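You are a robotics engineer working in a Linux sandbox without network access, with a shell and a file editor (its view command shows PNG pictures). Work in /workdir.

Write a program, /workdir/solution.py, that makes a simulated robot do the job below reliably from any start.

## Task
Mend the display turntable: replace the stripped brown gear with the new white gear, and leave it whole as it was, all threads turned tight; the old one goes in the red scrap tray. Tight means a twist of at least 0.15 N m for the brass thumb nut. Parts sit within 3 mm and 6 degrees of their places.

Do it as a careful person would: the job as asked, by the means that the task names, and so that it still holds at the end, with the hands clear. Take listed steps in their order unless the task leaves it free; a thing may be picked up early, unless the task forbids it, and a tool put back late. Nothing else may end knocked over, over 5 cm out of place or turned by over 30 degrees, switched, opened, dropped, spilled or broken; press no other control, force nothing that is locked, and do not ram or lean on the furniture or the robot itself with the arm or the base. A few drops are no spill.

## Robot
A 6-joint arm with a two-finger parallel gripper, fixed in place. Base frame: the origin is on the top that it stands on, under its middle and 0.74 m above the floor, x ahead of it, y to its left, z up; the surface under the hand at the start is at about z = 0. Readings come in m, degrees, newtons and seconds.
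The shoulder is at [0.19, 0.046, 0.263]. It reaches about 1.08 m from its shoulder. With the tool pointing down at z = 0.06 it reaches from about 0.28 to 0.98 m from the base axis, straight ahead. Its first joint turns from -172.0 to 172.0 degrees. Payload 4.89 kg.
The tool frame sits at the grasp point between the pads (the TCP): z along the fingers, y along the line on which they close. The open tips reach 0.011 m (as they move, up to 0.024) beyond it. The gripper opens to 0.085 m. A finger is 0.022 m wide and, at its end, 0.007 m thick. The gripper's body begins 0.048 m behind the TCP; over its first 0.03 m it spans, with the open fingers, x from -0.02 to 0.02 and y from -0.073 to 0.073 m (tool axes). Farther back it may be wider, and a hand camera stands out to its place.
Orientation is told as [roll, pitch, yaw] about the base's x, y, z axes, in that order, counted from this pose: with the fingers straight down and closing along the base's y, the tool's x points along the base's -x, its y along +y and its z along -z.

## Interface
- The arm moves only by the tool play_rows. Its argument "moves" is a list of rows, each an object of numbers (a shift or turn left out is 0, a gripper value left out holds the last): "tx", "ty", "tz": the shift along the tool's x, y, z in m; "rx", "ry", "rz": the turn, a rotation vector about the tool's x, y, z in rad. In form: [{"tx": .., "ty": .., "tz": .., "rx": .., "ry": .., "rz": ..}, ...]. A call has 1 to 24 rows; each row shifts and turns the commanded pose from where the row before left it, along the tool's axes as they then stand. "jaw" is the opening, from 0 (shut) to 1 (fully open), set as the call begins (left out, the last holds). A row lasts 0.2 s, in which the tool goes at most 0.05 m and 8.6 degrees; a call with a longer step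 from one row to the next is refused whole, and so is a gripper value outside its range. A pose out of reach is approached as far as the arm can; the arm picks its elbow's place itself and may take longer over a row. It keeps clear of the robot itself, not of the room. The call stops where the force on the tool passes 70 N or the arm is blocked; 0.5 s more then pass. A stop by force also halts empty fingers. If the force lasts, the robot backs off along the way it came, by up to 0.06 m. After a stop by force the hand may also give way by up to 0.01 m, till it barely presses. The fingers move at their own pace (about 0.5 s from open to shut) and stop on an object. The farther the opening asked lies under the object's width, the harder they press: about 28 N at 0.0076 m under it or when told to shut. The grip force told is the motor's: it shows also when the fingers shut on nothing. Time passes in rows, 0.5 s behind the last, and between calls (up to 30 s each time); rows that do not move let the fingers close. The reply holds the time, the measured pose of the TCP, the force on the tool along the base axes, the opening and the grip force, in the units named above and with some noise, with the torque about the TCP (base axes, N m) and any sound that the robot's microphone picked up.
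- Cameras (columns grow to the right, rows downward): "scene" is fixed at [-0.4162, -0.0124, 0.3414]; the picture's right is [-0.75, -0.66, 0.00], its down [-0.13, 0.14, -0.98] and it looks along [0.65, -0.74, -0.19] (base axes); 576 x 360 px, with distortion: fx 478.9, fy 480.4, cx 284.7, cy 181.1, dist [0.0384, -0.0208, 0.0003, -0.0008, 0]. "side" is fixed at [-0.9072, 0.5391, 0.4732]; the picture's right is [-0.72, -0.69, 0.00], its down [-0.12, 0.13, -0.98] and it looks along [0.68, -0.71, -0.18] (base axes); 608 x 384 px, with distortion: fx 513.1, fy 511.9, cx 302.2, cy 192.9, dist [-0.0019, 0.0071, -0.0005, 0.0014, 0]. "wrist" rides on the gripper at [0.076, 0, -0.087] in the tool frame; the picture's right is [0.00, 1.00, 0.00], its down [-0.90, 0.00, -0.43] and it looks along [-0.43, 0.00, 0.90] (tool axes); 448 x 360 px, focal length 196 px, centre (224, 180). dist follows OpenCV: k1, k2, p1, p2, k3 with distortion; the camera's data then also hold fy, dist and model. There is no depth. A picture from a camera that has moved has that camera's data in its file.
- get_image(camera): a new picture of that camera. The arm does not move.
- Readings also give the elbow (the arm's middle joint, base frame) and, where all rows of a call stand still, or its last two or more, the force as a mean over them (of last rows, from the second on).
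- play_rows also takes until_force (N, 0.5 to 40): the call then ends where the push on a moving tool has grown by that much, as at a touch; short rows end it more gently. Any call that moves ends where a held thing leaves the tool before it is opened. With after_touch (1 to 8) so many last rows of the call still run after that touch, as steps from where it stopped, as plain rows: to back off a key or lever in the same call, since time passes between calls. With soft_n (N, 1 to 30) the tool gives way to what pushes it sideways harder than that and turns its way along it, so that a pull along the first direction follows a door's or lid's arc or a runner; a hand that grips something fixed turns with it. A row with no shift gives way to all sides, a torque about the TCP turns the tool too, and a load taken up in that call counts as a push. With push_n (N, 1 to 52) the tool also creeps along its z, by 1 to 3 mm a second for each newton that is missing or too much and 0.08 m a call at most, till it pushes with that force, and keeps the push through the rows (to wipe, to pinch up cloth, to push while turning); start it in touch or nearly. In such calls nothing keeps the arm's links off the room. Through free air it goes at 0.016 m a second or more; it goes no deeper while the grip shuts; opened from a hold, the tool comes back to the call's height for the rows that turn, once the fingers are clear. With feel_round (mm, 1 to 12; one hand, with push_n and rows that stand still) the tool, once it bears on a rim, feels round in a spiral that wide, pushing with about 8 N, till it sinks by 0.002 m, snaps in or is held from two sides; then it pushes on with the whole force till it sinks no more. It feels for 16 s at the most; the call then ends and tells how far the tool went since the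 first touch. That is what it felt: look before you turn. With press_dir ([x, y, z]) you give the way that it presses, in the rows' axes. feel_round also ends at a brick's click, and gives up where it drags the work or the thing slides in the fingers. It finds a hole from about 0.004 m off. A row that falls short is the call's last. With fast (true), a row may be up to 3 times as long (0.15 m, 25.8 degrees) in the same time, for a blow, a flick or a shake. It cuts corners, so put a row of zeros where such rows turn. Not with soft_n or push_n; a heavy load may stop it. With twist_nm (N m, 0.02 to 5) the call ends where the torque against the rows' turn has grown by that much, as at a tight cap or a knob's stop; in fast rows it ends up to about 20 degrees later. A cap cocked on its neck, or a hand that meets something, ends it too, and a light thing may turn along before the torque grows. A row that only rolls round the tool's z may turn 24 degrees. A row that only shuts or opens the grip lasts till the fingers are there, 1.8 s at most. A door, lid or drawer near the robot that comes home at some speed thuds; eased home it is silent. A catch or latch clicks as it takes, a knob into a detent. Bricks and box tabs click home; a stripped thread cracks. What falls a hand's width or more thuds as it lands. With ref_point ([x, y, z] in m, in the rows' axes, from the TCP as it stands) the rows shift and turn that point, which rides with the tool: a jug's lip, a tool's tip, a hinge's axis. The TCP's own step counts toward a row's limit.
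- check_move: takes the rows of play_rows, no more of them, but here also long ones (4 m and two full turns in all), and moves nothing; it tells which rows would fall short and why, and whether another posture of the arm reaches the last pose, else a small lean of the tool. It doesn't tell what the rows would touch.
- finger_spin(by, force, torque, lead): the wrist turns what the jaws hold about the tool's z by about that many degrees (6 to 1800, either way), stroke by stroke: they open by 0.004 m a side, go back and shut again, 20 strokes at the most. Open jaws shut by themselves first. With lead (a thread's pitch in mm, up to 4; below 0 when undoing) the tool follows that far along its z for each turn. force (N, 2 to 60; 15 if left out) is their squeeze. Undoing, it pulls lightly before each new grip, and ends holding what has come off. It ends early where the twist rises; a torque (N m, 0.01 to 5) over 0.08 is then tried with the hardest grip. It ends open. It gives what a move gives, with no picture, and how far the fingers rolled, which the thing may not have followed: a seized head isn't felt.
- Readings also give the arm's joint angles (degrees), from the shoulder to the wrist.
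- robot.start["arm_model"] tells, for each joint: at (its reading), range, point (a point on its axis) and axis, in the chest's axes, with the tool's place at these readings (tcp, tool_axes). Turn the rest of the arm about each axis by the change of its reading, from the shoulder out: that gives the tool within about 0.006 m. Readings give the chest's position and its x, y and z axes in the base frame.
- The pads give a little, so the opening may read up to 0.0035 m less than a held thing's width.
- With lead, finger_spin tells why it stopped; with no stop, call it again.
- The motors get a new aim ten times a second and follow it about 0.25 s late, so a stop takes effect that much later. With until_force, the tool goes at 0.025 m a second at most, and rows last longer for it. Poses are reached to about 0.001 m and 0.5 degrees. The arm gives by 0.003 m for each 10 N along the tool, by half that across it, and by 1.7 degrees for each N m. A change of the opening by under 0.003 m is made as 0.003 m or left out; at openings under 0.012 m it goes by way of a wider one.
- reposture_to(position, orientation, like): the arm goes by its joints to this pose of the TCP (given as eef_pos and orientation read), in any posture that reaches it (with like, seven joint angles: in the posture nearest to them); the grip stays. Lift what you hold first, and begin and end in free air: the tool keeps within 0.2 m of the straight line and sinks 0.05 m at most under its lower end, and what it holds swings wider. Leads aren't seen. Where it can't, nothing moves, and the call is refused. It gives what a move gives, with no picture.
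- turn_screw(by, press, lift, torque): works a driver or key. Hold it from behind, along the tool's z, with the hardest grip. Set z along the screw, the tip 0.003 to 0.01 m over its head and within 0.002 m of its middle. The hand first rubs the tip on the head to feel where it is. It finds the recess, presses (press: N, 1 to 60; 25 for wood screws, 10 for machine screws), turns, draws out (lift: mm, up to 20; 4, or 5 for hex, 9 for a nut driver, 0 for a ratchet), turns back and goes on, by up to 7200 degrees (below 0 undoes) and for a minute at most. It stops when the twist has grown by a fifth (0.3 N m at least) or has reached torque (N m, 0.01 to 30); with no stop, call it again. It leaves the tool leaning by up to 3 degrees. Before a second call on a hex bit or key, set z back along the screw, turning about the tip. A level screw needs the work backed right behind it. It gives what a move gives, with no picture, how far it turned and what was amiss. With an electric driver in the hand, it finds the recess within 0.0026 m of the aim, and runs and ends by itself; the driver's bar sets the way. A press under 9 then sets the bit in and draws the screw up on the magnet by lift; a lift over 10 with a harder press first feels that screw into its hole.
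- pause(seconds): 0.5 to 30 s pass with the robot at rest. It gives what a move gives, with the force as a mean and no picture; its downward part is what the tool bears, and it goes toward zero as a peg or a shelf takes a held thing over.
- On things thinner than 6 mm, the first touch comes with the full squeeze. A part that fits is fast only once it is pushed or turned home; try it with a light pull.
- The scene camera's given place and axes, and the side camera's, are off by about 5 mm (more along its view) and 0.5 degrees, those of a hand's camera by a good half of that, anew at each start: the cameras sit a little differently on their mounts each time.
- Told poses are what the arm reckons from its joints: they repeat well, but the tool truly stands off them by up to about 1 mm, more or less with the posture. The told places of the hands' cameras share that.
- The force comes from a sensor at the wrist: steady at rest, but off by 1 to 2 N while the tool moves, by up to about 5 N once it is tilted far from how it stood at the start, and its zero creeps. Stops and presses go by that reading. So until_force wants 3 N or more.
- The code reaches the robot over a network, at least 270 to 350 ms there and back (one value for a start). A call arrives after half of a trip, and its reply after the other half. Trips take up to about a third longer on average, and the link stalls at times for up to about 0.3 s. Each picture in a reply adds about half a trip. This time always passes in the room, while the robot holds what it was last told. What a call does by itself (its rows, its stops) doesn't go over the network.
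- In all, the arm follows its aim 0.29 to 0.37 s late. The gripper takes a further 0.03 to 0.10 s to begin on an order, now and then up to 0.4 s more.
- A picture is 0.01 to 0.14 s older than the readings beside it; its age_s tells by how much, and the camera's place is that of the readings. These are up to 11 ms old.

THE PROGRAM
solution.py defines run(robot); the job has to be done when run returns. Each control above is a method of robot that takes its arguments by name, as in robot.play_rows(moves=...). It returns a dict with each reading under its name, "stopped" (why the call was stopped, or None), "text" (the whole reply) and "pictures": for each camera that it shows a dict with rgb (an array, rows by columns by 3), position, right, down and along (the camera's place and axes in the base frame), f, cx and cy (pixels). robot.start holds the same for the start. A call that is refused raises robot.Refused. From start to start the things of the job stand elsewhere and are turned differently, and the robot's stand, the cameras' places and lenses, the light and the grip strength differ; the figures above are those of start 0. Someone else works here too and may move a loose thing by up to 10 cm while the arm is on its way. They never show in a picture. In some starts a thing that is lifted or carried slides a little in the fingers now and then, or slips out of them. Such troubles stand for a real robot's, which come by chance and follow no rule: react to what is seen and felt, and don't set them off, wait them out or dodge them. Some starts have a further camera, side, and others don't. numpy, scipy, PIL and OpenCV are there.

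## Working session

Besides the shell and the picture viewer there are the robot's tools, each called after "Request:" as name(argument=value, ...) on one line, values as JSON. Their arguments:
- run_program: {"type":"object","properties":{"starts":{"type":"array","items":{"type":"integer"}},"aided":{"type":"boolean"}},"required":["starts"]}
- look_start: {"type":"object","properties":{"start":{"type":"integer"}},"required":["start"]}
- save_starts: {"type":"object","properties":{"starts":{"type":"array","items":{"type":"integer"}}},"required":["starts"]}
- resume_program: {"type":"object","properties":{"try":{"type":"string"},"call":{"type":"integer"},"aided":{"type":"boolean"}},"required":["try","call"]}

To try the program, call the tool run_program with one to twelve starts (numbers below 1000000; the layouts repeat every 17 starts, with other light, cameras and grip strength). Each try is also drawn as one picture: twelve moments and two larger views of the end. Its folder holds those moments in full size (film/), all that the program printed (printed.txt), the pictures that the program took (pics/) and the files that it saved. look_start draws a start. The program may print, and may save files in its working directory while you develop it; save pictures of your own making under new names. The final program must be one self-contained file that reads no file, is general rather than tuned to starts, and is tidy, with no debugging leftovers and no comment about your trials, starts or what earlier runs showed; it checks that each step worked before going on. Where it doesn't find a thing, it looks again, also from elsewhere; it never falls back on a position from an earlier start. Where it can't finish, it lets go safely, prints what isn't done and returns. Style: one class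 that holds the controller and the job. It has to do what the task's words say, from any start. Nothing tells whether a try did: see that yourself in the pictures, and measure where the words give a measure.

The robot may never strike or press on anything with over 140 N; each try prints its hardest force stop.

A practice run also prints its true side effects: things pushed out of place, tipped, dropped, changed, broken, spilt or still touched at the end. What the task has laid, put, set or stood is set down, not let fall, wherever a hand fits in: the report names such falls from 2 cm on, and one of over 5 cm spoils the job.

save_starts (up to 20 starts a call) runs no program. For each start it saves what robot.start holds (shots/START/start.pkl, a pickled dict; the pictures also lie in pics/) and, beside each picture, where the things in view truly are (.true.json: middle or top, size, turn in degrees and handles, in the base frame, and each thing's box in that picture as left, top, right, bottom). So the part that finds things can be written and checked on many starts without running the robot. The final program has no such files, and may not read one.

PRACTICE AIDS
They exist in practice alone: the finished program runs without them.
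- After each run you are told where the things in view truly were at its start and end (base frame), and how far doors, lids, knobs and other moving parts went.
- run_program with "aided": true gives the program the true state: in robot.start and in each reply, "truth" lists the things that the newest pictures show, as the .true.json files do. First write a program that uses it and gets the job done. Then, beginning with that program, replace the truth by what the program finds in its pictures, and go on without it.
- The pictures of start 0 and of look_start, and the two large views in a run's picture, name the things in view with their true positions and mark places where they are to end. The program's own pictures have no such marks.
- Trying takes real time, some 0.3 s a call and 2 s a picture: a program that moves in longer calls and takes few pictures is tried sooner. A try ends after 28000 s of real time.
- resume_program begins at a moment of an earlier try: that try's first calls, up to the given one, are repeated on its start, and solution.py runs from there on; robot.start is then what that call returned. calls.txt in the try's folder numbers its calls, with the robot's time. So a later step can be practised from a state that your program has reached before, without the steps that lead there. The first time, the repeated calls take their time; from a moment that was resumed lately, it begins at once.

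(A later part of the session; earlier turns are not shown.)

```bash
cd /workdir && wc -l core.py dev.py && cat mk.sh
```

```text
 1132 core.py
   62 dev.py
 1194 total
#!/bin/sh
cd /workdir; cat core.py dev.py > solution.py; python3 -c "import ast;ast.parse(open('solution.py').read())"
```

```bash
cd /workdir && sed -n 1,420p core.py
```

```text
"""Mends the display turntable: the stripped brown gear is swapped for the new white one.

Lengths are in metres, angles in degrees. A pose is (x, y, z, yaw) of a part's bottom centre.
"""
from collections import namedtuple
from itertools import product

import cv2
import numpy as np
from scipy.ndimage import map_coordinates
from scipy.spatial.transform import Rotation

# An upright disc (radius r) or slab (half sides hx, hy) from z0 to z1. Its outline shows as a step
# in the colour cue, higher inside for sign 1 and spread over the width soft. Without a cue it only
# hides other outlines.
Solid = namedtuple("Solid", "x y z0 z1 r hx hy cue sign soft", defaults=(0, 0, 0, None, 1, 0))
# blob: the solid by which it is spotted. size: the radius that it takes up round each x of its spine.
# width: the opening when it is held. grip: x and z of the TCP on it. seat: its x and z on the
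# turntable. entry: the z of its bottom where it meets the top of its pin. face: the opening at which
# the finger tips can bear on it from above, and the z at which they do. tilts: the ways in which it
# may come to lie after a fall, besides upright.
Part = namedtuple("Part", "solids blob size width grip seat entry face tilts spine", defaults=(None,) * 6 + ((0,),))

SPINDLE, PIN, STUD, PINION = -0.016, 0.0345, 0.0738, (0.0348, 0.0284, 0.0285)
BASE = [Solid(0, 0, 0.0285, 0.0285, hx=0.0916, hy=0.0607, cue="light"),
        Solid(0.0348, 0.0284, 0.0285, 0.0285, 0.0141, cue="light", sign=-1),
        *[Solid(x, y, 0.0295, 0.0295, 0.0027, cue="light", sign=-1)
          for x in (-0.0836, 0.0836) for y in (-0.0528, 0.0528)],
        *[Solid(x, 0, 0.0285, 0.072, 0.005) for x in (-STUD, STUD)],
        Solid(SPINDLE, 0, 0.029, 0.037, 0.034), Solid(SPINDLE, 0, 0.037, 0.078, 0.011),
        Solid(SPINDLE, 0, 0.078, 0.107, 0.004), Solid(PIN, 0, 0.029, 0.037, 0.02)]
NUT = Part([Solid(0, 0, 0, 0.005, 0.007), Solid(0, 0, 0.005, 0.014, 0.0121), Solid(0, 0, 0, 0, 0.003, sign=-1),
            Solid(0, 0, 0.014, 0.014, 0.0123, cue="shiny"), Solid(0, 0, 0.014, 0.014, 0.0031, cue="light", sign=-1)],
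           Solid(0, 0, 0.01, 0.01, 0.0125, cue="shiny"), 0.013, 0.0248, (0, 0.026), None, 0.072, (0, 0.014), (45, 90, 180))
GEAR = Part([Solid(0, 0, 0, 0.008, 0.018, soft=0.004), Solid(0, 0, 0.008, 0.021, 0.0073), Solid(0, 0, 0, 0, 0.003, sign=-1),
             Solid(0, 0, 0.008, 0.008, 0.0175, cue="pale", soft=0.004),
             Solid(0, 0, 0.021, 0.021, 0.003, cue="light", sign=-1)],
            Solid(0, 0, 0.01, 0.01, 0.0175, cue="white"),
            0.02, 0.0155, (0, 0.0335), (PIN, 0.029), 0.06, (0.022, 0.008), (90, 132, 180))
PARTS = {
    "cap": Part([Solid(0, 0, 0, 0.0147, 0.0101), Solid(0, 0, 0.0173, 0.0173, 0.0083), Solid(0, 0, 0, 0, 0.0042, sign=-1),
                 Solid(0, 0, 0.016, 0.016, 0.0093, cue="pale", soft=0.002)],
                Solid(0, 0, 0.014, 0.014, 0.009, cue="white"),
                0.01, 0.0193, (0, 0.0255), (SPINDLE, 0.097), 0.107, (0, 0.017), (87, 180)),
    "platter": Part([Solid(0, 0, 0, 0.005, 0.0645), Solid(0, 0, 0.006, 0.018, 0.0157),
                     Solid(0, 0, 0.006, 0.006, 0.0617, cue="light", sign=-1),
                     Solid(0, 0, 0.018, 0.018, 0.0157, cue="light")],
                    Solid(0, 0, 0.006, 0.006, 0.0617, cue="dark"),
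                    0.065, 0.031, (0, 0.031), (SPINDLE, 0.078), 0.107, (0.043, 0.006), (12, 28)),
    "near nut": NUT._replace(seat=(-STUD, 0.059)),
    "far nut": NUT._replace(seat=(STUD, 0.059)),
    "bridge": Part([Solid(0, 0, 0.004, 0.008, hx=0.0882, hy=0.019, cue="red"),
                    *[Solid(x, 0, 0.008, 0.008, r, cue="red", sign=-1)
                      for x, r in ((-STUD, 0.0036), (SPINDLE, 0.0118), (PIN, 0.0031), (STUD, 0.0036))],
                    Solid(0.05, 0, 0.008, 0.02, hx=0.006, hy=0.006)],
                   Solid(0, 0, 0.007, 0.007, hx=0.088, hy=0.019, cue="red"),
                   0.025, 0.0382, (0.01, 0.024), (0, 0.051), 0.078, (0, 0.008), (12,), (-0.07, 0, 0.07)),
    "brown gear": GEAR._replace(blob=GEAR.blob._replace(cue="brown")),
    "white gear": GEAR,
    "turntable": Part(BASE, Solid(0, 0, 0.04, 0.04, hx=0.1, hy=0.07, cue="white"), 0.12),
    "scrap tray": Part([Solid(0, 0, 0.022, 0.022, hx=0.065, hy=0.065, cue="red")],
                       Solid(0, 0, 0.015, 0.015, hx=0.062, hy=0.062, cue="red"), 0.09),
}
TRAY_FLOOR = 0.004
PITCH = 0.001                             # of the thumb nuts' thread
TIGHT = 0.22                              # N m, safely over the 0.15 asked for
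CARRY, LOOKOUT = 0.155, 0.37              # TCP heights that clear the turntable, and all on the table
EASY_REACH = 0.86                         # from the base axis
ARM_OFFSET = 0.19                         # of the tool from the plane in which the first joint faces
CELL, CELLS = 0.005, 520                  # the map of bare table, centred on the robot
DOWN = np.diag([-1.0, 1.0, -1.0])         # the tool's axes at yaw 0
UP, UPRIGHT = np.array([0.0, 0.0, 1.0]), np.zeros(3)
BACK, SLANT = 35, 55                      # how far the tool may lean at the table: camera down, and camera up
WOOD = np.array([1.18, 1.0, 0.77])        # the table's hue in white light
BLURS, HEADINGS = (0.7, 1.2, 2.0, 3.2), 12   # of the contour maps: in pixels, and round a half turn
BULK = np.array([(0, 0.07, -0.045), (0, -0.07, -0.045), (0.07, 0, -0.07), (0.1, 0, -0.07), (-0.04, 0, -0.08),
                 *[(x, y, z) for x in (-0.04, 0.04) for y in (-0.05, 0.05) for z in (-0.17, -0.27)]])  # hand and wrist
MOUNT_SPREAD = np.array([0.002, 0.002, 0.006, 0.006, 0.006, 0.006])


def spin(yaw):
    return Rotation.from_euler("z", yaw, degrees=True).as_matrix()


def toward(heading, angle):
    """The lean, a rotation vector, that tips what is upright toward a heading."""
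    return angle * spin(heading)[:, 1]


def attitude(yaw, lean):
    return Rotation.from_rotvec(lean, degrees=True).as_matrix() @ spin(yaw)


def place(pose, points):
    """Points given in a part's frame, in the robot's base frame."""
    return np.asarray(points, float) @ spin(pose[3]).T + pose[:3]


def wrap(angle):
    return (angle + 180) % 360 - 180


def apart(a, b):
    return np.linalg.norm(np.asarray(a)[..., :2] - np.asarray(b)[..., :2], axis=-1)


def tip(opening):
    """How far the finger tips reach beyond the TCP."""
    return 0.025 - 1.8 * opening ** 2


def inside(solid, xy):
    """How far points lie inside a solid's footprint (negative outside)."""
    d = np.abs(xy - [solid.x, solid.y]) - [solid.hx, solid.hy]
    return solid.r - np.linalg.norm(np.maximum(d, 0), axis=-1) - np.minimum(d.max(-1), 0)


def outline(solid):
    """Points round a solid's footprint, and the outward normal at each."""
    if solid.r:
        turns = np.linspace(0, 2 * np.pi, max(16, int(solid.r * 3000)), endpoint=False)
        normals = np.c_[np.cos(turns), np.sin(turns)]
        return solid.r * normals + [solid.x, solid.y], normals
    half, points, normals = np.array([solid.hx, solid.hy]), [], []
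    for normal in np.array([(1.0, 0), (-1, 0), (0, 1), (0, -1)]):
        along = np.abs(normal[::-1]) * half
        shares = np.linspace(-0.88, 0.88, int(150 * along.sum() ** 0.5))
        points.append(normal * half + shares[:, None] * along)
        normals.append(np.tile(normal, (len(shares), 1)))
    return np.vstack(points) + [solid.x, solid.y], np.vstack(normals)


def shape(name):
    """The solids that make up a part's body and its holes."""
    return [s for s in PARTS[name].solids if not s.cue or s.sign < 0 or s.z1 > s.z0]


def belly(name):
    """A part's widest solid."""
    return max(shape(name), key=lambda solid: solid.r + solid.hx)


def lowest(name, axes):
    """The height of a turned part's lowest point over its bottom centre."""
    return min((np.c_[xy, np.full(len(xy), z)] @ axes[2]).min()
               for s in shape(name) for xy in outline(s)[:1] for z in (s.z0, s.z1))


def wire_frame(name, eye):
    """A part's edges that show from a point in its frame; per row a point, its tangent, length and softness."""
    rows = []
    for s in shape(name):
        xy, normals = outline(s)
        length = (2 * np.pi * s.r + 4 * (s.hx + s.hy)) / len(xy)
        rows += [(*p, z, -n[1], n[0], 0, length, s.soft) for p, n in zip(xy, normals) for z in {s.z0, s.z1}]
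        away = eye[:2] - (s.x, s.y)
        if 0 < s.r < np.linalg.norm(away):
            for turn in np.arctan2(away[1], away[0]) + np.array([-1, 1]) * np.arccos(s.r / np.linalg.norm(away)):
                rows += [(s.x + s.r * np.cos(turn), s.y + s.r * np.sin(turn), z, 0, 0, 1, 0.002, s.soft)
                         for z in np.arange(s.z0 + 0.001, s.z1, 0.002)]
    rows = np.array(rows)
    rays = rows[:, :3] + (eye - rows[:, :3]) / np.linalg.norm(eye) * np.geomspace(0.001, 0.024, 8)[:, None, None]
    hidden = [(inside(s, rays[..., :2]) > 1e-4) & (s.z0 < rays[..., 2]) & (rays[..., 2] < s.z1) for s in shape(name)]
    return rows[~np.any(hidden, (0, 1))]


def contours(view):
    """How much each pixel speaks for an edge through it, of whatever colours, by blur and heading."""
    maps = []
    for blur in BLURS:
        image = cv2.GaussianBlur(np.log(view["rgb"].astype(np.float32) + 12), (0, 0), blur)
        gx, gy = (cv2.Sobel(image, -1, *order, scale=blur / 8) for order in ((1, 0), (0, 1)))
        normals = [spin(180 * i / HEADINGS)[:2, 0].astype(np.float32) for i in range(HEADINGS)]
        slopes = np.array([np.linalg.norm(gx * x + gy * y, axis=-1) for x, y in normals])
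        beside = np.array([sum(cv2.warpAffine(slope, np.c_[np.eye(2), side * blur * normal], slope.shape[::-1])
                               for side in (-2, 2)) for slope, normal in zip(slopes, normals)])
        across = np.maximum(slopes - np.roll(slopes, HEADINGS // 2, 0), 0)
        maps.append((np.clip(2 - beside / (slopes + 1e-4), 0, 1) * across / (across + 0.04) - 0.25) * view["free"])
    return np.array(maps)


def box(half, low, high, step):
    """A grid of shifts: half to either side, and from low to high."""
    across = np.arange(-half, half + step / 2, step)
    return np.stack(np.meshgrid(across, across, np.arange(low, high + step / 2, step)), -1).reshape(-1, 3)


class Mender:
    """The controller and the job. A step that fails raises RuntimeError, and is tried again."""

    def __init__(self, robot):
        self.robot = robot
        self.mount = np.zeros(6)   # the hand camera's shift and turn on its mount
        self.gain = None           # white balance
        self.bare = np.zeros((CELLS, CELLS), np.uint8)
        self.base = None           # the turntable's pose
        self.fitted = ["brown gear", "bridge", "far nut", "near nut", "platter", "cap"]
        self.loose = {}            # the pose at which each loose thing was last seen
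        self.held = None
        self.lean = UPRIGHT        # of the tool, as last asked for
        self.read(robot.start)
        self.take_measured_as_aim()

    # ---- moving ----

    def read(self, reply):
        self.reply = reply
        self.pos = np.array(reply["eef_pos"])
        self.axes = Rotation.from_euler("xyz", reply["orientation"], degrees=True).as_matrix() @ DOWN
        self.opening = reply["opening"]

    def take_measured_as_aim(self):
        joints, yaw = self.reply["joint angles"], self.reply["orientation"][2]
        self.aim, self.aim_axes = self.pos, self.axes
        self.yaw = joints[0] - joints[-1] + wrap(yaw - joints[0] + joints[-1])

    @staticmethod
    def facing(point):
        """The yaw at which the wrist is in the middle of its range over a point."""
        return np.degrees(np.arctan2(point[1], point[0]) - np.arcsin(ARM_OFFSET / max(np.hypot(*point[:2]), 0.3)))

    def unwrap(self, yaw, point):
        return self.facing(point) + wrap(yaw - self.facing(point))

    def rows(self, start, axes, to, goal_axes, count):
        """Equal rows from one pose to another."""
        turn = Rotation.from_matrix(axes.T @ goal_axes).as_rotvec() / count
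        shifts = [(axes @ Rotation.from_rotvec(i * turn).as_matrix()).T @ (to - start) / count for i in range(count)]
        return [dict(zip(("tx", "ty", "tz", "rx", "ry", "rz"), map(float, (*shift, *turn)))) for shift in shifts]

    def play(self, rows, **how):
        """Plays rows and gives why they stopped early, if they did."""
        for first in range(0, len(rows), 24):
            self.read(self.robot.play_rows(moves=rows[first:first + 24], **how))
            if self.reply["stopped"] or "out of reach" in self.reply["text"]:
                break
        if self.held and (self.opening < PARTS[self.held].width - 0.005 or "left the tool" in self.reply["text"]):
            name = self.held
            self.astray(name, self.in_hand())
            self.take_measured_as_aim()
            raise RuntimeError(f"the {name} slipped out of the fingers")
        return self.reply["stopped"]

    def move(self, to, yaw=None, lean=None, step=0.04, trust=0.25, must=True, **how):
        """Moves in a straight line, keeping yaw and lean unless given; gives whether until_force stopped it.

        Rows start from the commanded pose, which is tracked and drawn toward the measured one by trust.
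        """
        to, yaw = np.array(to, float), self.yaw if yaw is None else yaw
        lean = self.lean if lean is None else lean
        if abs(yaw - self.yaw) > 120:
            self.move((self.aim + to) / 2, (self.yaw + yaw) / 2, UPRIGHT, step, trust, must, **how)
        start, goal_axes, self.lean = self.aim, attitude(yaw, lean) @ DOWN, lean
        angle = np.degrees(Rotation.from_matrix(self.aim_axes.T @ goal_axes).magnitude())
        count = int(max(np.linalg.norm(to - start) / step, angle / 8)) + 1
        stopped = self.play(self.rows(start, self.aim_axes, to, goal_axes, count), **how)
        self.aim, self.aim_axes, self.yaw, outcome = to, goal_axes, yaw, self.reply["text"]
        if stopped and "as much as was asked" in stopped:
            self.aim = start + (to - start) * ((self.pos - start) @ (to - start)) / ((to - start) @ (to - start))
            return True
        if not stopped and np.linalg.norm(self.pos - to) > 0.006:
            self.play([{}] * 2)   # lets a swing die down
            if np.linalg.norm(self.reply["wrist_force"]) > 9 and "out of reach" not in outcome:
                stopped = "it met something"
                self.play(self.rows(to, goal_axes, self.pos, goal_axes, 3))
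        if stopped or np.linalg.norm(self.pos - to) > 0.006:
            self.take_measured_as_aim()
            if must or stopped and "reach" not in stopped:
                raise RuntimeError(f"the arm did not get to {to.round(3)}: {stopped or 'out of reach'}")
        else:
            error = Rotation.from_matrix(goal_axes.T @ self.axes).as_rotvec()
            self.aim = to + trust * (self.pos - to)
            self.aim_axes = goal_axes @ Rotation.from_rotvec(trust * error).as_matrix()
        return False

    def level(self, z, **how):
        """Moves straight up or down."""
        return self.move((*self.aim[:2], z), **{"trust": 0, **how})

    def feel(self, z, force=4.0, step=0.002, **how):
        """Moves up or down until something is touched; gives whether it was."""
        return self.level(z, step=step, until_force=force, **how)

    def travel(self, to, yaw, z=CARRY, lean=UPRIGHT, must=True):
        """Goes over a point at height z, rising clear of the turntable first."""
        clear = max(CARRY, min(z, self.aim[2]))
        if self.aim[2] < clear - 0.01:
            self.level(clear, must=must)
        if self.reply["joint angles"][0] < -105 and apart(to, self.aim) > 0.15:   # swing clear of the stand's post
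            self.move(spin(10) @ self.aim, must=False)
        self.move((*to[:2], max(z, CARRY)), yaw, lean, must=must)
        if z < CARRY:
            self.move((*to[:2], z), must=must)

    def jaws(self, opening):
        self.play([{}], jaw=min(opening / 0.085, 1.0))

    def reaches(self, points, yaw, lean=UPRIGHT):
        """Whether the tool can be moved to the points, one after the other."""
        poses = [(self.aim, self.aim_axes)] + [(np.array(point), attitude(yaw, lean) @ DOWN) for point in points]
        if abs(yaw - self.yaw) > 120:
            poses.insert(1, ((self.aim + points[0]) / 2, spin((self.yaw + yaw) / 2) @ DOWN))
        rows = [self.rows(*start, *to, 1)[0] for start, to in zip(poses, poses[1:])]
        return "short by" not in self.robot.check_move(moves=rows)["text"]

    # ---- seeing ----

    def look(self):
        return self.develop(self.robot.get_image(camera="wrist")["pictures"]["wrist"])

    def develop(self, picture):
        """A view: the picture's camera and colour cues, and the pixels that the hand leaves free."""
        rgb = picture["rgb"].astype(np.float32)
        if self.gain is None:
            hue = rgb / (rgb[..., 1:2] + 1)
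            wood = (np.abs(hue - WOOD) < (0.2, 0.1, 0.1)).all(-1) & (hue[..., 0] > 1.1)
            wood &= (rgb[..., 1] > 90) & (rgb[..., 0] < 245)
            self.gain = WOOD / np.median(hue[wood], axis=0) if wood.sum() > 2000 else np.ones(3)
        r, g, b = cv2.split(cv2.GaussianBlur(rgb * self.gain.astype(np.float32), (0, 0), 0.6))
        light = (r + g + b) / 3
        white = np.minimum((b - 0.62 * r) / 0.38, (r - 0.6 * b) / 0.4)
        brass = 1.6 * g - 0.5 * r - 1.3 * b
        view = dict(picture, light=light, white=white, pale=(light + white) / 2, red=r - 2 * g + b,
                    brass=brass, shiny=np.maximum(brass, 3 * (g - 0.85 * r - np.maximum(b - r, 0))),
                    brown=np.minimum(3 * np.minimum(r - b - 0.5 * g, 1.9 * g - r), 5 * (r - 1.22 * g)),
                    dark=white * np.clip((170 - light) / 60, 0, 1),
                    wood=(r > 1.07 * g) & (r < 1.4 * g) & (b > 0.55 * g) & (b < 0.86 * g) & (g > 25),
                    blue=b - r > 0.35 * light, free=np.ones(light.shape, np.float32))
        inner, end = self.opening / 2, tip(self.opening)
        for side in (-1, 1):
            pad = [(x, side * y, z) for x in (-0.011, 0.011) for y in (inner, inner + 0.008) for z in (end, end - 0.038)]
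            joint = [(x, side * y, end - z) for x in (-0.012, 0.012) for y in (inner + 0.002, inner + 0.02)
                     for z in (0.034, 0.05)]
            body = [(x, side * y, -0.055) for x in (-0.018, 0.018) for y in (-0.01, 0.068)]
            for corners in (pad, pad[1::2] + joint, joint + body[1::2], body):
                self.blank(view, np.array(corners) @ self.axes.T + self.pos)
        view["free"][297:] = 0
        return view

    def blank(self, view, corners):
        hull = cv2.convexHull(self.project(view, corners).round().astype(np.int32))
        cv2.fillConvexPoly(view["free"], hull, 0)
        cv2.polylines(view["free"], [hull], True, 0, 3)

    def past_held(self, view):
        """The view without the pixels that the held part may hide."""
        view = dict(view, free=view["free"].copy())
        for solid in PARTS[self.held].solids if self.held else []:
            xy, normals = outline(solid._replace(r=solid.r + 0.004))
            self.blank(view, place(self.in_hand(), [(*p, z) for p in xy for z in (solid.z0 - 0.003, solid.z1)]))
        return view

    def camera(self, view):
        axes = np.array([view["right"], view["down"], view["along"]]).T
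        return view["position"] + axes @ self.mount[:3], axes @ Rotation.from_rotvec(self.mount[3:]).as_matrix()

    def project(self, view, points):
        eye, axes = self.camera(view)
        q = (points - eye) @ axes
        return view["f"] * q[..., :2] / np.maximum(q[..., 2:], 1e-3) + (view["cx"] - 0.5, view["cy"] - 0.5)

    @staticmethod
    def sample(image, pixels):
        return map_coordinates(image, [pixels[..., 1], pixels[..., 0]], order=1)

    def edges(self, view, solids, pose, reach):
        """Seeks the solids' visible outlines within reach pixels of where the pose puts them.

        Gives a row per outline point: the point, its pixel as found, the edge's normal (shorter where
        it is soft), how clear it is, the side to which glare shifts it and its share of the solid.
        """
        eye = (self.camera(view)[0] - pose[:3]) @ spin(pose[3])
        offsets = np.arange(-reach - 0.25, reach + 0.3, 0.25)
        rows = [np.zeros((0, 10))]
        for solid in (s for s in solids if s.cue):
            xy, normals = outline(solid)
            z = np.where(((eye[:2] - xy) * normals).sum(1) > 0, solid.z0, solid.z1)
            points = np.c_[xy, z]
            pixels = self.project(view, place(pose, points))
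            seen = self.sample(view["free"], pixels) > 0.99
            for other in solids:
                if other is not solid and other.z1 > max(other.z0, solid.z0 + 0.002):
                    rise = (np.linspace(other.z0, other.z1, 6)[:, None] - z) / (eye[2] - z)
                    seen &= ~((rise > 0) & (inside(other, xy + rise[..., None] * (eye[:2] - xy)) > -0.002)).any(0)
            if not seen.any():
                continue
            points, normals, pixels = points[seen], normals[seen], pixels[seen]
            ahead = points + 0.001 * np.c_[-normals[:, 1], normals[:, 0], np.zeros(len(points))]
            along = self.project(view, place(pose, ahead)) - pixels
            scale = np.linalg.norm(along, axis=1)[:, None]
            across = along[:, ::-1] * (-1, 1) / scale
            soft = np.maximum(1.5, 1000 * solid.soft * scale)
            lines = np.array([(pixels + share * soft * along / scale)[:, None] + offsets[:, None] * across[:, None]
                              for share in np.linspace(-0.6, 0.6, 5)])
            inner, outer = (self.sample(view[solid.cue], lines + (side * soft * across)[:, None]).mean(0)
                            for side in (-0.5, 0.5))
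            step = solid.sign * (inner - outer) / (self.sample(view["light"], lines[2]).mean(1)[:, None] + 20)
            peaks = (step[:, 1:-1] >= step[:, :-2]) & (step[:, 1:-1] >= step[:, 2:])
            best = (peaks * step[:, 1:-1] * np.exp(-0.5 * (offsets[1:-1] / reach) ** 2)).argmax(1)
            each = np.arange(len(points))
            before, top, after = (step[each, best + i] for i in range(3))
            bend = np.minimum(before - 2 * top + after, -1e-6)
            shift = offsets[best + 1] + 0.125 * np.clip((before - after) / bend, -1, 1)
            weight = np.minimum(top / 0.3, 1) * (top > 0.06) * peaks[each, best]
            extras = np.full((len(points), 2), (solid.sign * (solid.cue != "red"), 1 / len(xy)))
            rows.append(np.c_[points, pixels + shift[:, None] * across, across * 1.5 / soft, weight, extras])
        return np.vstack(rows)

    def fit(self, solids, pose, views, free=(0, 1, 3), reaches=(6, 3, 1.5, 1.5), calibrate=False):
        """Fits the free members of a pose, and if asked the camera's mount, to the outlines in the views.

        Gives the pose and the share of the outlines that was found in place.
        """
        pose, free = np.array(pose, float), list(free)
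        start, spread = pose[free], np.array([0.05, 0.05, 0.05, 50])[free]

        def misses(x, found):
            pose[free] = start + x[:len(free)] * spread
            if calibrate:
                self.mount = x[-6:] * MOUNT_SPREAD
```

```bash
cd /workdir && sed -n 420,790p core.py
```

```text
                self.mount = x[-6:] * MOUNT_SPREAD
            glare = 0.3 * x[len(free)]
            return np.concatenate([((self.project(view, place(pose, e[:, :3])) - e[:, 3:5]) * e[:, 5:7]).sum(1)
                                   + glare * e[:, 8] for view, e in zip(views, found)])

        x = np.append(np.zeros(len(free) + 1), self.mount / MOUNT_SPREAD if calibrate else [])
        unit = np.eye(len(x))
        for reach in reaches:
            found = [self.edges(view, solids, pose, reach) for view in views]
            clear = np.concatenate([e[:, 7] for e in found])
            if np.count_nonzero(clear) < 8:
                return pose, 0.0
            slopes = np.array([misses(x + d, found) - misses(x - d, found) for d in 0.005 * unit]) / 0.01
            miss = misses(x, found)
            for scale in np.array([1, 0.5, 0.3, 0.2, 0.2]) * reach:
                weighted = slopes * clear ** 2 / (1 + (miss / scale) ** 2)
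                x = x - np.linalg.solve(weighted @ slopes.T + unit, weighted @ miss + x)
                miss = misses(x, found)
        shares = np.concatenate([e[:, 9] for e in found])
        return pose, float(np.average((clear > 0) & (np.abs(miss) < 0.8), weights=shares))

    def solids(self, name):
        """A part's solids; for the turntable, with those of the parts that are on it."""
        solids = list(PARTS[name].solids)
        for other in self.fitted if name == "turntable" else []:
            (x, z), plain = PARTS[other].seat, other in ("bridge", "platter")
            solids += [s._replace(x=s.x + x, z0=s.z0 + z, z1=s.z1 + z, cue=s.cue if plain else None)
                       for s in PARTS[other].solids]
        return solids

    def from_above(self, view, images, corner, count, cell, z):
        """The images resampled on a level grid, indexed by x then y, and where the view covers it."""
        steps = np.arange(count) * cell
        grid = np.stack(np.broadcast_arrays(corner[0] + steps[:, None], corner[1] + steps, z), -1)
        pixels = self.project(view, grid).astype(np.float32)
        seen = cv2.remap(view["free"], pixels, None, cv2.INTER_NEAREST)
        return [seen * cv2.remap(i.astype(np.float32), pixels, None, cv2.INTER_LINEAR) for i in images], seen

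    def spots(self, view, name, z=0.0):
        """Poses at height z, with scores, at which a patch of the part's colour and shape stands out."""
        blob = PARTS[name].blob
        eye = self.camera(view)[0]
        half = 1.4 * eye[2]
        cell = max(min(blob.r + blob.hy, 0.03) / 6, half / 250)
        corner, count = eye[:2] - half, int(2 * half / cell)
        on_grey = z > TRAY_FLOOR and blob.cue == "white"
        tint = np.clip(view[blob.cue] / (250 if on_grey else view["light"] + 20), 0, 0.6) / 0.6
        ground = view["wood"] | view["blue"] | (view["red"] > 0.6 * view["light"]) | (z > TRAY_FLOOR)
        (tint, ground), seen = self.from_above(view, [tint, ground], corner, count, cell, z + blob.z0)
        gap = 0.004 + 0.05 * blob.z0 + 0.1 * blob.hy
        reach = int((blob.r + blob.hx + blob.hy / 2 + 3 * gap) / cell) + 1
        steps = np.arange(-reach, reach + 1) * cell
        grid = np.stack(np.broadcast_arrays(steps[:, None], steps), -1)

        def mean(image, kernel):
            return cv2.filter2D(image, -1, kernel / np.float32(kernel.sum()), borderType=cv2.BORDER_CONSTANT)

        yaws, scores = np.arange(0, 1 if blob.r else 90 if blob.hx == blob.hy else 180, 6), []
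        for yaw in yaws:
            depth = inside(blob, grid @ spin(yaw)[:2, :2])
            band = (depth < -gap / 2) & (depth > -2.5 * gap)
            shown = np.maximum(mean(seen, band), 0.6)
            scores.append((mean(tint, depth > 0) - mean(tint, band) / shown) * mean(ground, band) / shown)
        score, turn = np.max(scores, 0), np.argmax(scores, 0)
        peaks = np.argwhere((score == cv2.dilate(score, np.ones((reach, reach)))) & (score > 0.2))
        return [(np.array([*(corner + cell * peak), z, yaws[turn[tuple(peak)]]]), float(score[tuple(peak)]))
                for peak in sorted(peaks, key=lambda peak: -score[tuple(peak)])[:6]]

    def recognise(self, view, name, near=None):
        """The pose of a loose thing in a view, or None. Of look-alikes it is the one nearest to near."""
        part, view = PARTS[name], self.past_held(view)
        others = [pose for other, pose in self.loose.items()
                  if PARTS[other].blob != part.blob and "scrap tray" not in (name, other)]
        found = []
        for spot, score in self.spots(view, name):
            if any(apart(spot, pose) < 0.015 for pose in others):
                continue
            if part.size < 0.03:
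                ring = [(*xy, 0) for xy in outline(Solid(0, 0, 0, 0, part.size + 0.006))[0]]
                in_tray = self.sample(np.float32(view["blue"]), self.project(view, place(spot, ring))).mean() > 0.4
                spot[2] = TRAY_FLOOR * in_tray
            starts = [spot, spot + (0, 0, 0, 180)] if len(part.spine) > 1 else [spot]
            if near is not None and apart(spot, near) < 0.015:
                starts.append(np.array([*near[:2], spot[2], near[3]]))
            for start in starts:
                pose, share = self.fit(self.solids(name), start, [view], (0, 1) if part.blob.r else (0, 1, 3))
                if share > 0.4 and score * share > 0.24:
                    found.append((score * share - (0 if near is None else apart(pose, near)), pose))
        return max(found, key=lambda f: f[0])[1] if found else None

    def recognise_whole_turntable(self, view):
        """The turntable's pose in a view, found by its platter and the bridge's end that shows beside it."""
        platter, yaws = PARTS["platter"], np.arange(0, 360, 3)
        end = [(x - SPINDLE, y, 0.059) for x in (0.06, 0.07, 0.08, 0.085) for y in (-0.016, -0.013, 0.013, 0.016)]
        for spot, score in self.spots(view, "platter", platter.seat[1]):
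            spot, share = self.fit(platter.solids, spot, [view], (0, 1))
            if score < 0.4 or share < 0.4:
                continue
            ends = self.project(view, np.array([place((*spot[:2], 0, yaw), end) for yaw in yaws]))
            reddest = yaws[self.sample(view["red"] * view["free"], ends).sum(1).argmax()]
            starts = [np.append(place((*spot[:2], 0, yaw), (-SPINDLE, 0, 0)), yaw)
                      for yaw in reddest + np.arange(-16, 17, 8)]
            pose, share = max((self.fit(self.solids("turntable"), start, [view]) for start in starts), key=lambda f: f[1])
            if share > 0.55:
                return pose
        return None

    def match(self, name, views, feet, axes, blur):
        """Of the places in feet for a turned part, the one at which its edges match the views best.

        Gives the evidence in all and per length of edge, the place and the axes.
        """
        evidence, length, middle = 0, 0, feet.mean(0)
        for view in views:
            edges = wire_frame(name, (self.camera(view)[0] - middle) @ axes)
            points = edges[:, :3] @ axes.T
            along = (self.project(view, middle + points + 0.001 * edges[:, 3:6] @ axes.T)
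                     - self.project(view, middle + points))
            scale = np.linalg.norm(along, axis=1)
            lengths = 1000 * edges[:, 6] * scale / scale.max()
            blurs = np.maximum(blur, np.searchsorted(BLURS[:-1], 430 * edges[:, 7] * scale.max()))
            headings = np.round(np.arctan2(along[:, 0], -along[:, 1]) * HEADINGS / np.pi).astype(int) % HEADINGS
            pixels = np.clip(self.project(view, feet[:, None] + points) + 0.5, 0, np.array(view["free"].shape[::-1]) - 1)
            evidence += view["contours"][blurs, headings, pixels[..., 1].astype(int), pixels[..., 0].astype(int)] @ lengths
            length += lengths.sum()
        return evidence.max(), evidence.max() / length, feet[evidence.argmax()], axes

    def lookalikes(self, name):
        """Where other things are that might be taken for a part."""
        fixed = [PINION] + [(SPINDLE, 0, 0)] * ("gear" in name)
        fixed += [(PARTS[other].seat[0], 0, 0) for other in self.fitted if "nut" in other and name != "bridge"]
        loose = [pose[:3] for other, pose in self.loose.items() if other not in (name, "scrap tray")]
        return np.vstack([place(self.base, fixed), *loose])

    def make_out(self, name, views, guesses, half, height, tilts):
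        """How a part lies that is within half of one of the guesses, resting at most height over it.

        Gives the evidence per length of edge, the part's bottom centre and its axes.
        """
        part, found, others = PARTS[name], [], self.lookalikes(name)
        views = [dict(view, contours=contours(view)) for view in views]
        for tilt in (0, *tilts):
            headings = range(0, 360, 20 if part.size < 0.025 else 45) if 0 < tilt < 180 else [0]
            matches = []
            for guess, heading, yaw in product(guesses, headings, [0] if part.blob.r else [0, 180]):
                axes = attitude(guess[3] + yaw, toward(heading, tilt))
                feet = guess[:3] - (*(part.blob.z0 * axes[:2, 2]), lowest(name, axes)) + box(half, -0.002, height, 0.002)
                feet = feet[apart(feet[:, None], others).min(1) > 0.01]
                if len(feet):
                    matches.append(self.match(name, views, feet, axes, 1))
            swings = (0, -7, 7) if 0 < tilt < 180 else [0] if part.blob.r else (0, -2, 2, -4, 4)
            for _, _, foot, axes in sorted(matches, key=lambda m: -m[0])[:3]:
                for swing, nod in product(swings, (0, -5, 5) if 0 < tilt < 180 else [0]):
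                    turned = spin(swing) @ attitude(0, nod * np.cross(UP, axes[:, 2])) @ axes
                    feet = foot + part.blob.z0 * (axes - turned)[:, 2] + box(0.0015, -0.002, 0.002, 0.0005)
                    found.append(self.match(name, views, feet, turned, 0))
        found = [m for m in found if self.has_colour(name, views, *m[2:])]
        return max(found, key=lambda m: m[0])[1:] if found else (0, None, None)

    def has_colour(self, name, views, foot, axes):
        """Whether most views show a part's colour where its belly would be."""
        solid, cue = belly(name), PARTS[name].blob.cue
        points = foot + np.array([(*(0.7 * xy), (solid.z0 + solid.z1) / 2) for xy in outline(solid)[0]]) @ axes.T
        tints = [self.sample(view[cue] / (view["light"] + 20), self.project(view, points)) for view in views]
        return np.median(np.median(tints, axis=1)) > 0.25

    # ---- finding things and room for them ----

    def lookout(self, point, turn):
        """A view from high over a point. It adds to the map of bare table."""
        self.travel(point, self.facing(point) + turn, LOOKOUT, must=False)
        view = self.look()
        (wood,), _ = self.from_above(view, [view["wood"]], np.full(2, -CELL * CELLS / 2), CELLS, CELL, 0.0)
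        near = apart(self.cells(), view["position"]) < 0.55
        self.bare |= cv2.morphologyEx(np.uint8(near & (wood > 0.5)), cv2.MORPH_OPEN, np.ones((3, 3)))
        return view

    def lookouts(self, point):
        """Views from high over a point, and then from either side of it and from nearer the robot."""
        outward = np.array(point[:2]) / np.linalg.norm(point[:2])
        for shift in (0 * outward, outward[::-1] * (1, -1), outward[::-1] * (-1, 1), -outward):
            other = point[:2] + 0.15 * shift
            if self.reaches([(*other, LOOKOUT)], self.facing(other)):
                for turn in (90, 0, -90):
                    yield self.lookout(other, turn)

    @staticmethod
    def cells():
        steps = (np.arange(CELLS) - CELLS / 2) * CELL
        return np.stack(np.broadcast_arrays(steps[:, None], steps), -1)

    def off_turntable(self, points):
        """How far points lie outside the turntable's footprint."""
        return -inside(PARTS["turntable"].blob, (points[..., :2] - self.base[:2]) @ spin(self.base[3])[:2, :2])

    def room(self, points, past_turntable=False):
        """The distance from points to the nearest thing on the table or to its edge."""
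        bare = cv2.morphologyEx(self.bare | (self.off_turntable(self.cells()) < 0.04), cv2.MORPH_CLOSE, np.ones((3, 3)))
        index = np.clip(np.round(points[..., :2] / CELL + CELLS / 2).astype(int), 0, CELLS - 1)
        room = CELL * cv2.distanceTransform(bare, cv2.DIST_L2, 5)[index[..., 0], index[..., 1]]
        return room if past_turntable else np.minimum(room, self.off_turntable(points))

    def crowding(self, name, points, yaw, lean=UPRIGHT, width=None):
        """How much the hand, open for a part with its TCP at each of the points, comes too near to other things."""
        fingers = [(x, y * ((width or PARTS[name].width) / 2 + 0.01), 0.022) for x in (-0.008, 0.008) for y in (-1, 1)]
        hand = np.asarray(points)[..., None, :] + np.vstack([fingers, BULK]) @ (attitude(yaw, lean) @ DOWN).T
        crowding = np.maximum(0.025 - self.room(hand, past_turntable=True), 0) * (hand[..., 2] < 0.26)
        for other, pose in {**self.loose, "turntable": self.base}.items():
            local = (hand - pose[:3]) @ spin(pose[3])
            for solid in self.solids(other) if other != name else []:
                depth = np.minimum(inside(solid, local[..., :2]) + 0.008, solid.z1 - local[..., 2])
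                crowding = np.maximum(crowding, 20 * np.minimum(depth, 0.008))
        return crowding.sum(-1)

    def yaws(self, point, liked):
        """The yaws that the wrist allows over a point, the nearest to the liked one first."""
        return [yaw for yaw in sorted(liked + np.arange(-345, 346, 15), key=lambda yaw: abs(yaw - liked))
                if abs(yaw - self.facing(point)) < 150]

    def roomy_yaw(self, name, point, liked):
        """The yaw at which the hand has the most room at a point."""
        return min(self.yaws(point, liked), key=lambda yaw: round(self.crowding(name, point, yaw) / 0.01))

    def parking_spot(self, name, slant):
        """A clear place on the table near the turntable, with reach to spare, and the yaw for it."""
        part = PARTS[name]
        grid = self.cells()[::3, ::3].reshape(-1, 2)
        grid = grid[apart(grid, self.base) < 0.45]
        way = np.linspace(self.base[:2], grid, 6)[2:]
        yaws = self.facing(self.base) + np.array([0, 45, -45, 90, -90]) if slant else [self.unwrap(self.base[3], self.base)]
        costs = []
        for yaw in yaws:
            spine = grid + np.outer(part.spine, spin(yaw)[:2, 0])[:, None]
            lack = (np.maximum(0.1 - self.room(grid), 0) + np.maximum(part.size + 0.04 - self.room(spine).min(0), 0)
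                    + np.maximum(0.085 - self.room(way, past_turntable=True).min(0), 0))
            for other, pose in self.loose.items():
                if other != name:
                    gaps = [apart(spine, place(pose, (x, 0, 0))).min(0) for x in PARTS[other].spine]
                    lack += np.maximum(part.size + PARTS[other].size + 0.04 - np.min(gaps, 0), 0)
            for angle in (slant, -BACK) if slant else ():
                lack += self.crowding(name, np.c_[grid, np.full(len(grid), 0.022)], yaw, toward(yaw, angle))
            costs.append(apart(grid, self.base) + 10 * lack + 3 * np.maximum(np.hypot(*grid.T) + 0.05 - EASY_REACH, 0))
        costs = np.array(costs)
        for _ in range(60):
            which, cell = np.unravel_index(costs.argmin(), costs.shape)
            spot, yaw = grid[cell], yaws[which]
            round_it = [(*(spot + (0.03 if slant else 0.07) * spin(angle)[:2, 0]), 0.02) for angle in range(0, 360, 90)]
            if all(self.reaches([(*spot, CARRY), *round_it], yaw, toward(yaw, angle))
                   for angle in ((slant, -BACK) if slant else (0,))):
                return spot, yaw
            costs[which, apart(grid, spot) < 0.035] = np.inf
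        raise RuntimeError(f"no room to lay the {name} down")

    def inspect(self, name, guess, z, yaw):
        """Looks down at where a loose thing is thought to be; gives its pose, or None."""
        self.travel(place((*guess[:3], yaw), (0.03 if name == "bridge" else 0.06, 0, 0)), yaw, z, must=False)
        return self.recognise(self.look(), name, guess)

    def find(self, name, z, yaw_over):
        """Finds a loose thing: where it was last seen, or else by a search from high up."""
        def guesses():
            if name in self.loose:
                yield self.loose[name]
            for view in self.lookouts(self.base):
                yield self.recognise(view, name, self.loose.get(name))

        for guess in guesses():
            pose = None if guess is None else self.inspect(name, guess, z, yaw_over(guess))
            if pose is not None:
                self.loose[name] = pose
                return pose
        raise RuntimeError(f"the {name} was not found")

    def views_round(self, name, point):
        """Three views of a place from different sides."""
        z = CARRY if PARTS[name].size > 0.02 or point[2] > 0.03 else 0.07 if self.room(point) > 0.09 else 0.135
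        yaw, views = self.facing(point), []
        self.jaws(0.085)
        self.travel(point, yaw + 90, z, must=False)
        for turn, ahead in ((90, 0.01), (0, 0.06), (-90, 0.01)):
            self.move(place((*point[:2], z, yaw + turn), (ahead, 0, 0)), yaw + turn, must=False)
            views.append(self.look())
        return views

    def leads(self, name):
        """Where to seek a fallen part, the likeliest first: guesses, how far round and over them, and in which tilts."""
        part, last = PARTS[name], self.loose[name]
        tried = list(self.lookalikes(name))

        def on_table(view, least):
            for spot, score in self.spots(view, name):
                in_tray = apart(spot, last) < 0.08 or apart(spot, self.loose.get("scrap tray", last)) < 0.07
                fresh = score > least and apart(tried, spot).min() > 0.012 and apart(spot, last) < 0.5
                if fresh and self.off_turntable(spot) > 0 and (in_tray or self.room(spot) > 0):
                    tried.append(spot[:3])
                    yield [spot], 0.008, 0.006, part.tilts
                    self.jaws(0)

        if apart(last, self.seat(name)) < 0.05:
            yield [self.seat(name)], 0.002, part.entry - part.seat[1] + 0.002, ()
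        self.jaws(0)
        self.travel(last, self.facing(last), 0.2, must=False)
        yield from on_table(self.look(), 0.4)
        for turn in (90, 0, -90):
            yield from on_table(self.lookout(self.base, turn), 0.4)
        if self.off_turntable(last) < 0.06:
            yield self.perches(name), 0.012, 0.004 if part.size < 0.025 else 0.024, part.tilts
            self.jaws(0)
        for view in self.lookouts(self.base):
            yield from on_table(view, 0.2)

    def perches(self, name):
        """Places all over the turntable on which a fallen part may have come to rest."""
        if PARTS[name].size >= 0.025:
            return [self.seat(name) + (x, y, 0.004, turn) for x, y in product((-0.012, 0.012), repeat=2)
                    for turn in ([0] if PARTS[name].blob.r else range(-16, 17, 8))]
        return [np.append(place(self.base, (x, y, s.z1)), 0) for x, y, _ in box(0.084, 0, 0, 0.024)
                for s in self.solids("turntable")
                if s.sign > 0 and s.r + s.hx > 0.025 and inside(s, np.array([x, y])) > -0.008]

    def trace(self, name):
        """Searches for a fallen part on its pin, the table and the turntable; gives its bottom centre and axes."""
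        best = (0, None, None)
        for guesses, *scope in self.leads(name):
            views = self.views_round(name, np.mean(guesses, 0))
            best = max(best, self.make_out(name, views, guesses, *scope), key=lambda m: m[0])
            if best[0] > 0.075:
                break
        if best[0] < 0.02:
            raise RuntimeError(f"the {name} was not found")
        return best[1:]

    def survey(self):
        """Finds the turntable, maps the table round it and calibrates the hand camera on it."""
        scene = self.robot.start["pictures"]["scene"]
        middle = scene["position"] + np.array(scene["along"]) * (0.15 - scene["position"][2]) / scene["along"][2]
        middle = middle[:2] * min(1, 0.65 / np.linalg.norm(middle[:2]))
        self.mount[:] = 0
        self.jaws(0)
        self.level(LOOKOUT, must=False)
        self.travel(middle, self.yaw, LOOKOUT, must=False)
        for view in self.lookouts(middle):
            if (guess := self.recognise_whole_turntable(view)) is not None:
                break
        else:
            raise RuntimeError("the turntable was not found")
        self.base, views = guess, [self.lookout(guess, turn) for turn in (90, 0, -90)]
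        close = []
        self.jaws(0.085)
        for z, turn, ahead in ((0.25, -90, 0.03), (0.145, -90, 0.01), (0.145, 0, 0.05), (0.145, 90, 0.03)):
            yaw = self.facing(guess) + turn
            self.move((*place((*self.base[:3], yaw), (ahead, 0, 0))[:2], z), yaw)
            close.append(self.look())
            self.base, share = self.fit(self.solids("turntable"), self.base, views[-1:] + close, calibrate=True)
            if share < 0.65:
                raise RuntimeError("the views of the turntable do not agree")
        for name in ("white gear", "scrap tray"):
            for view in views:
                if (pose := self.recognise(view, name)) is not None:
                    self.loose[name] = pose

    # ---- handling parts ----

    def astray(self, name, pose):
        """Notes that a part is neither held nor known to be in its seat, and where it last was."""
        self.held, self.loose[name] = None, pose
        self.fitted = [other for other in self.fitted if other != name]

    def in_hand(self):
        """The pose of the held part."""
        grip, yaw = PARTS[self.held].grip, self.reply["orientation"][2]
```

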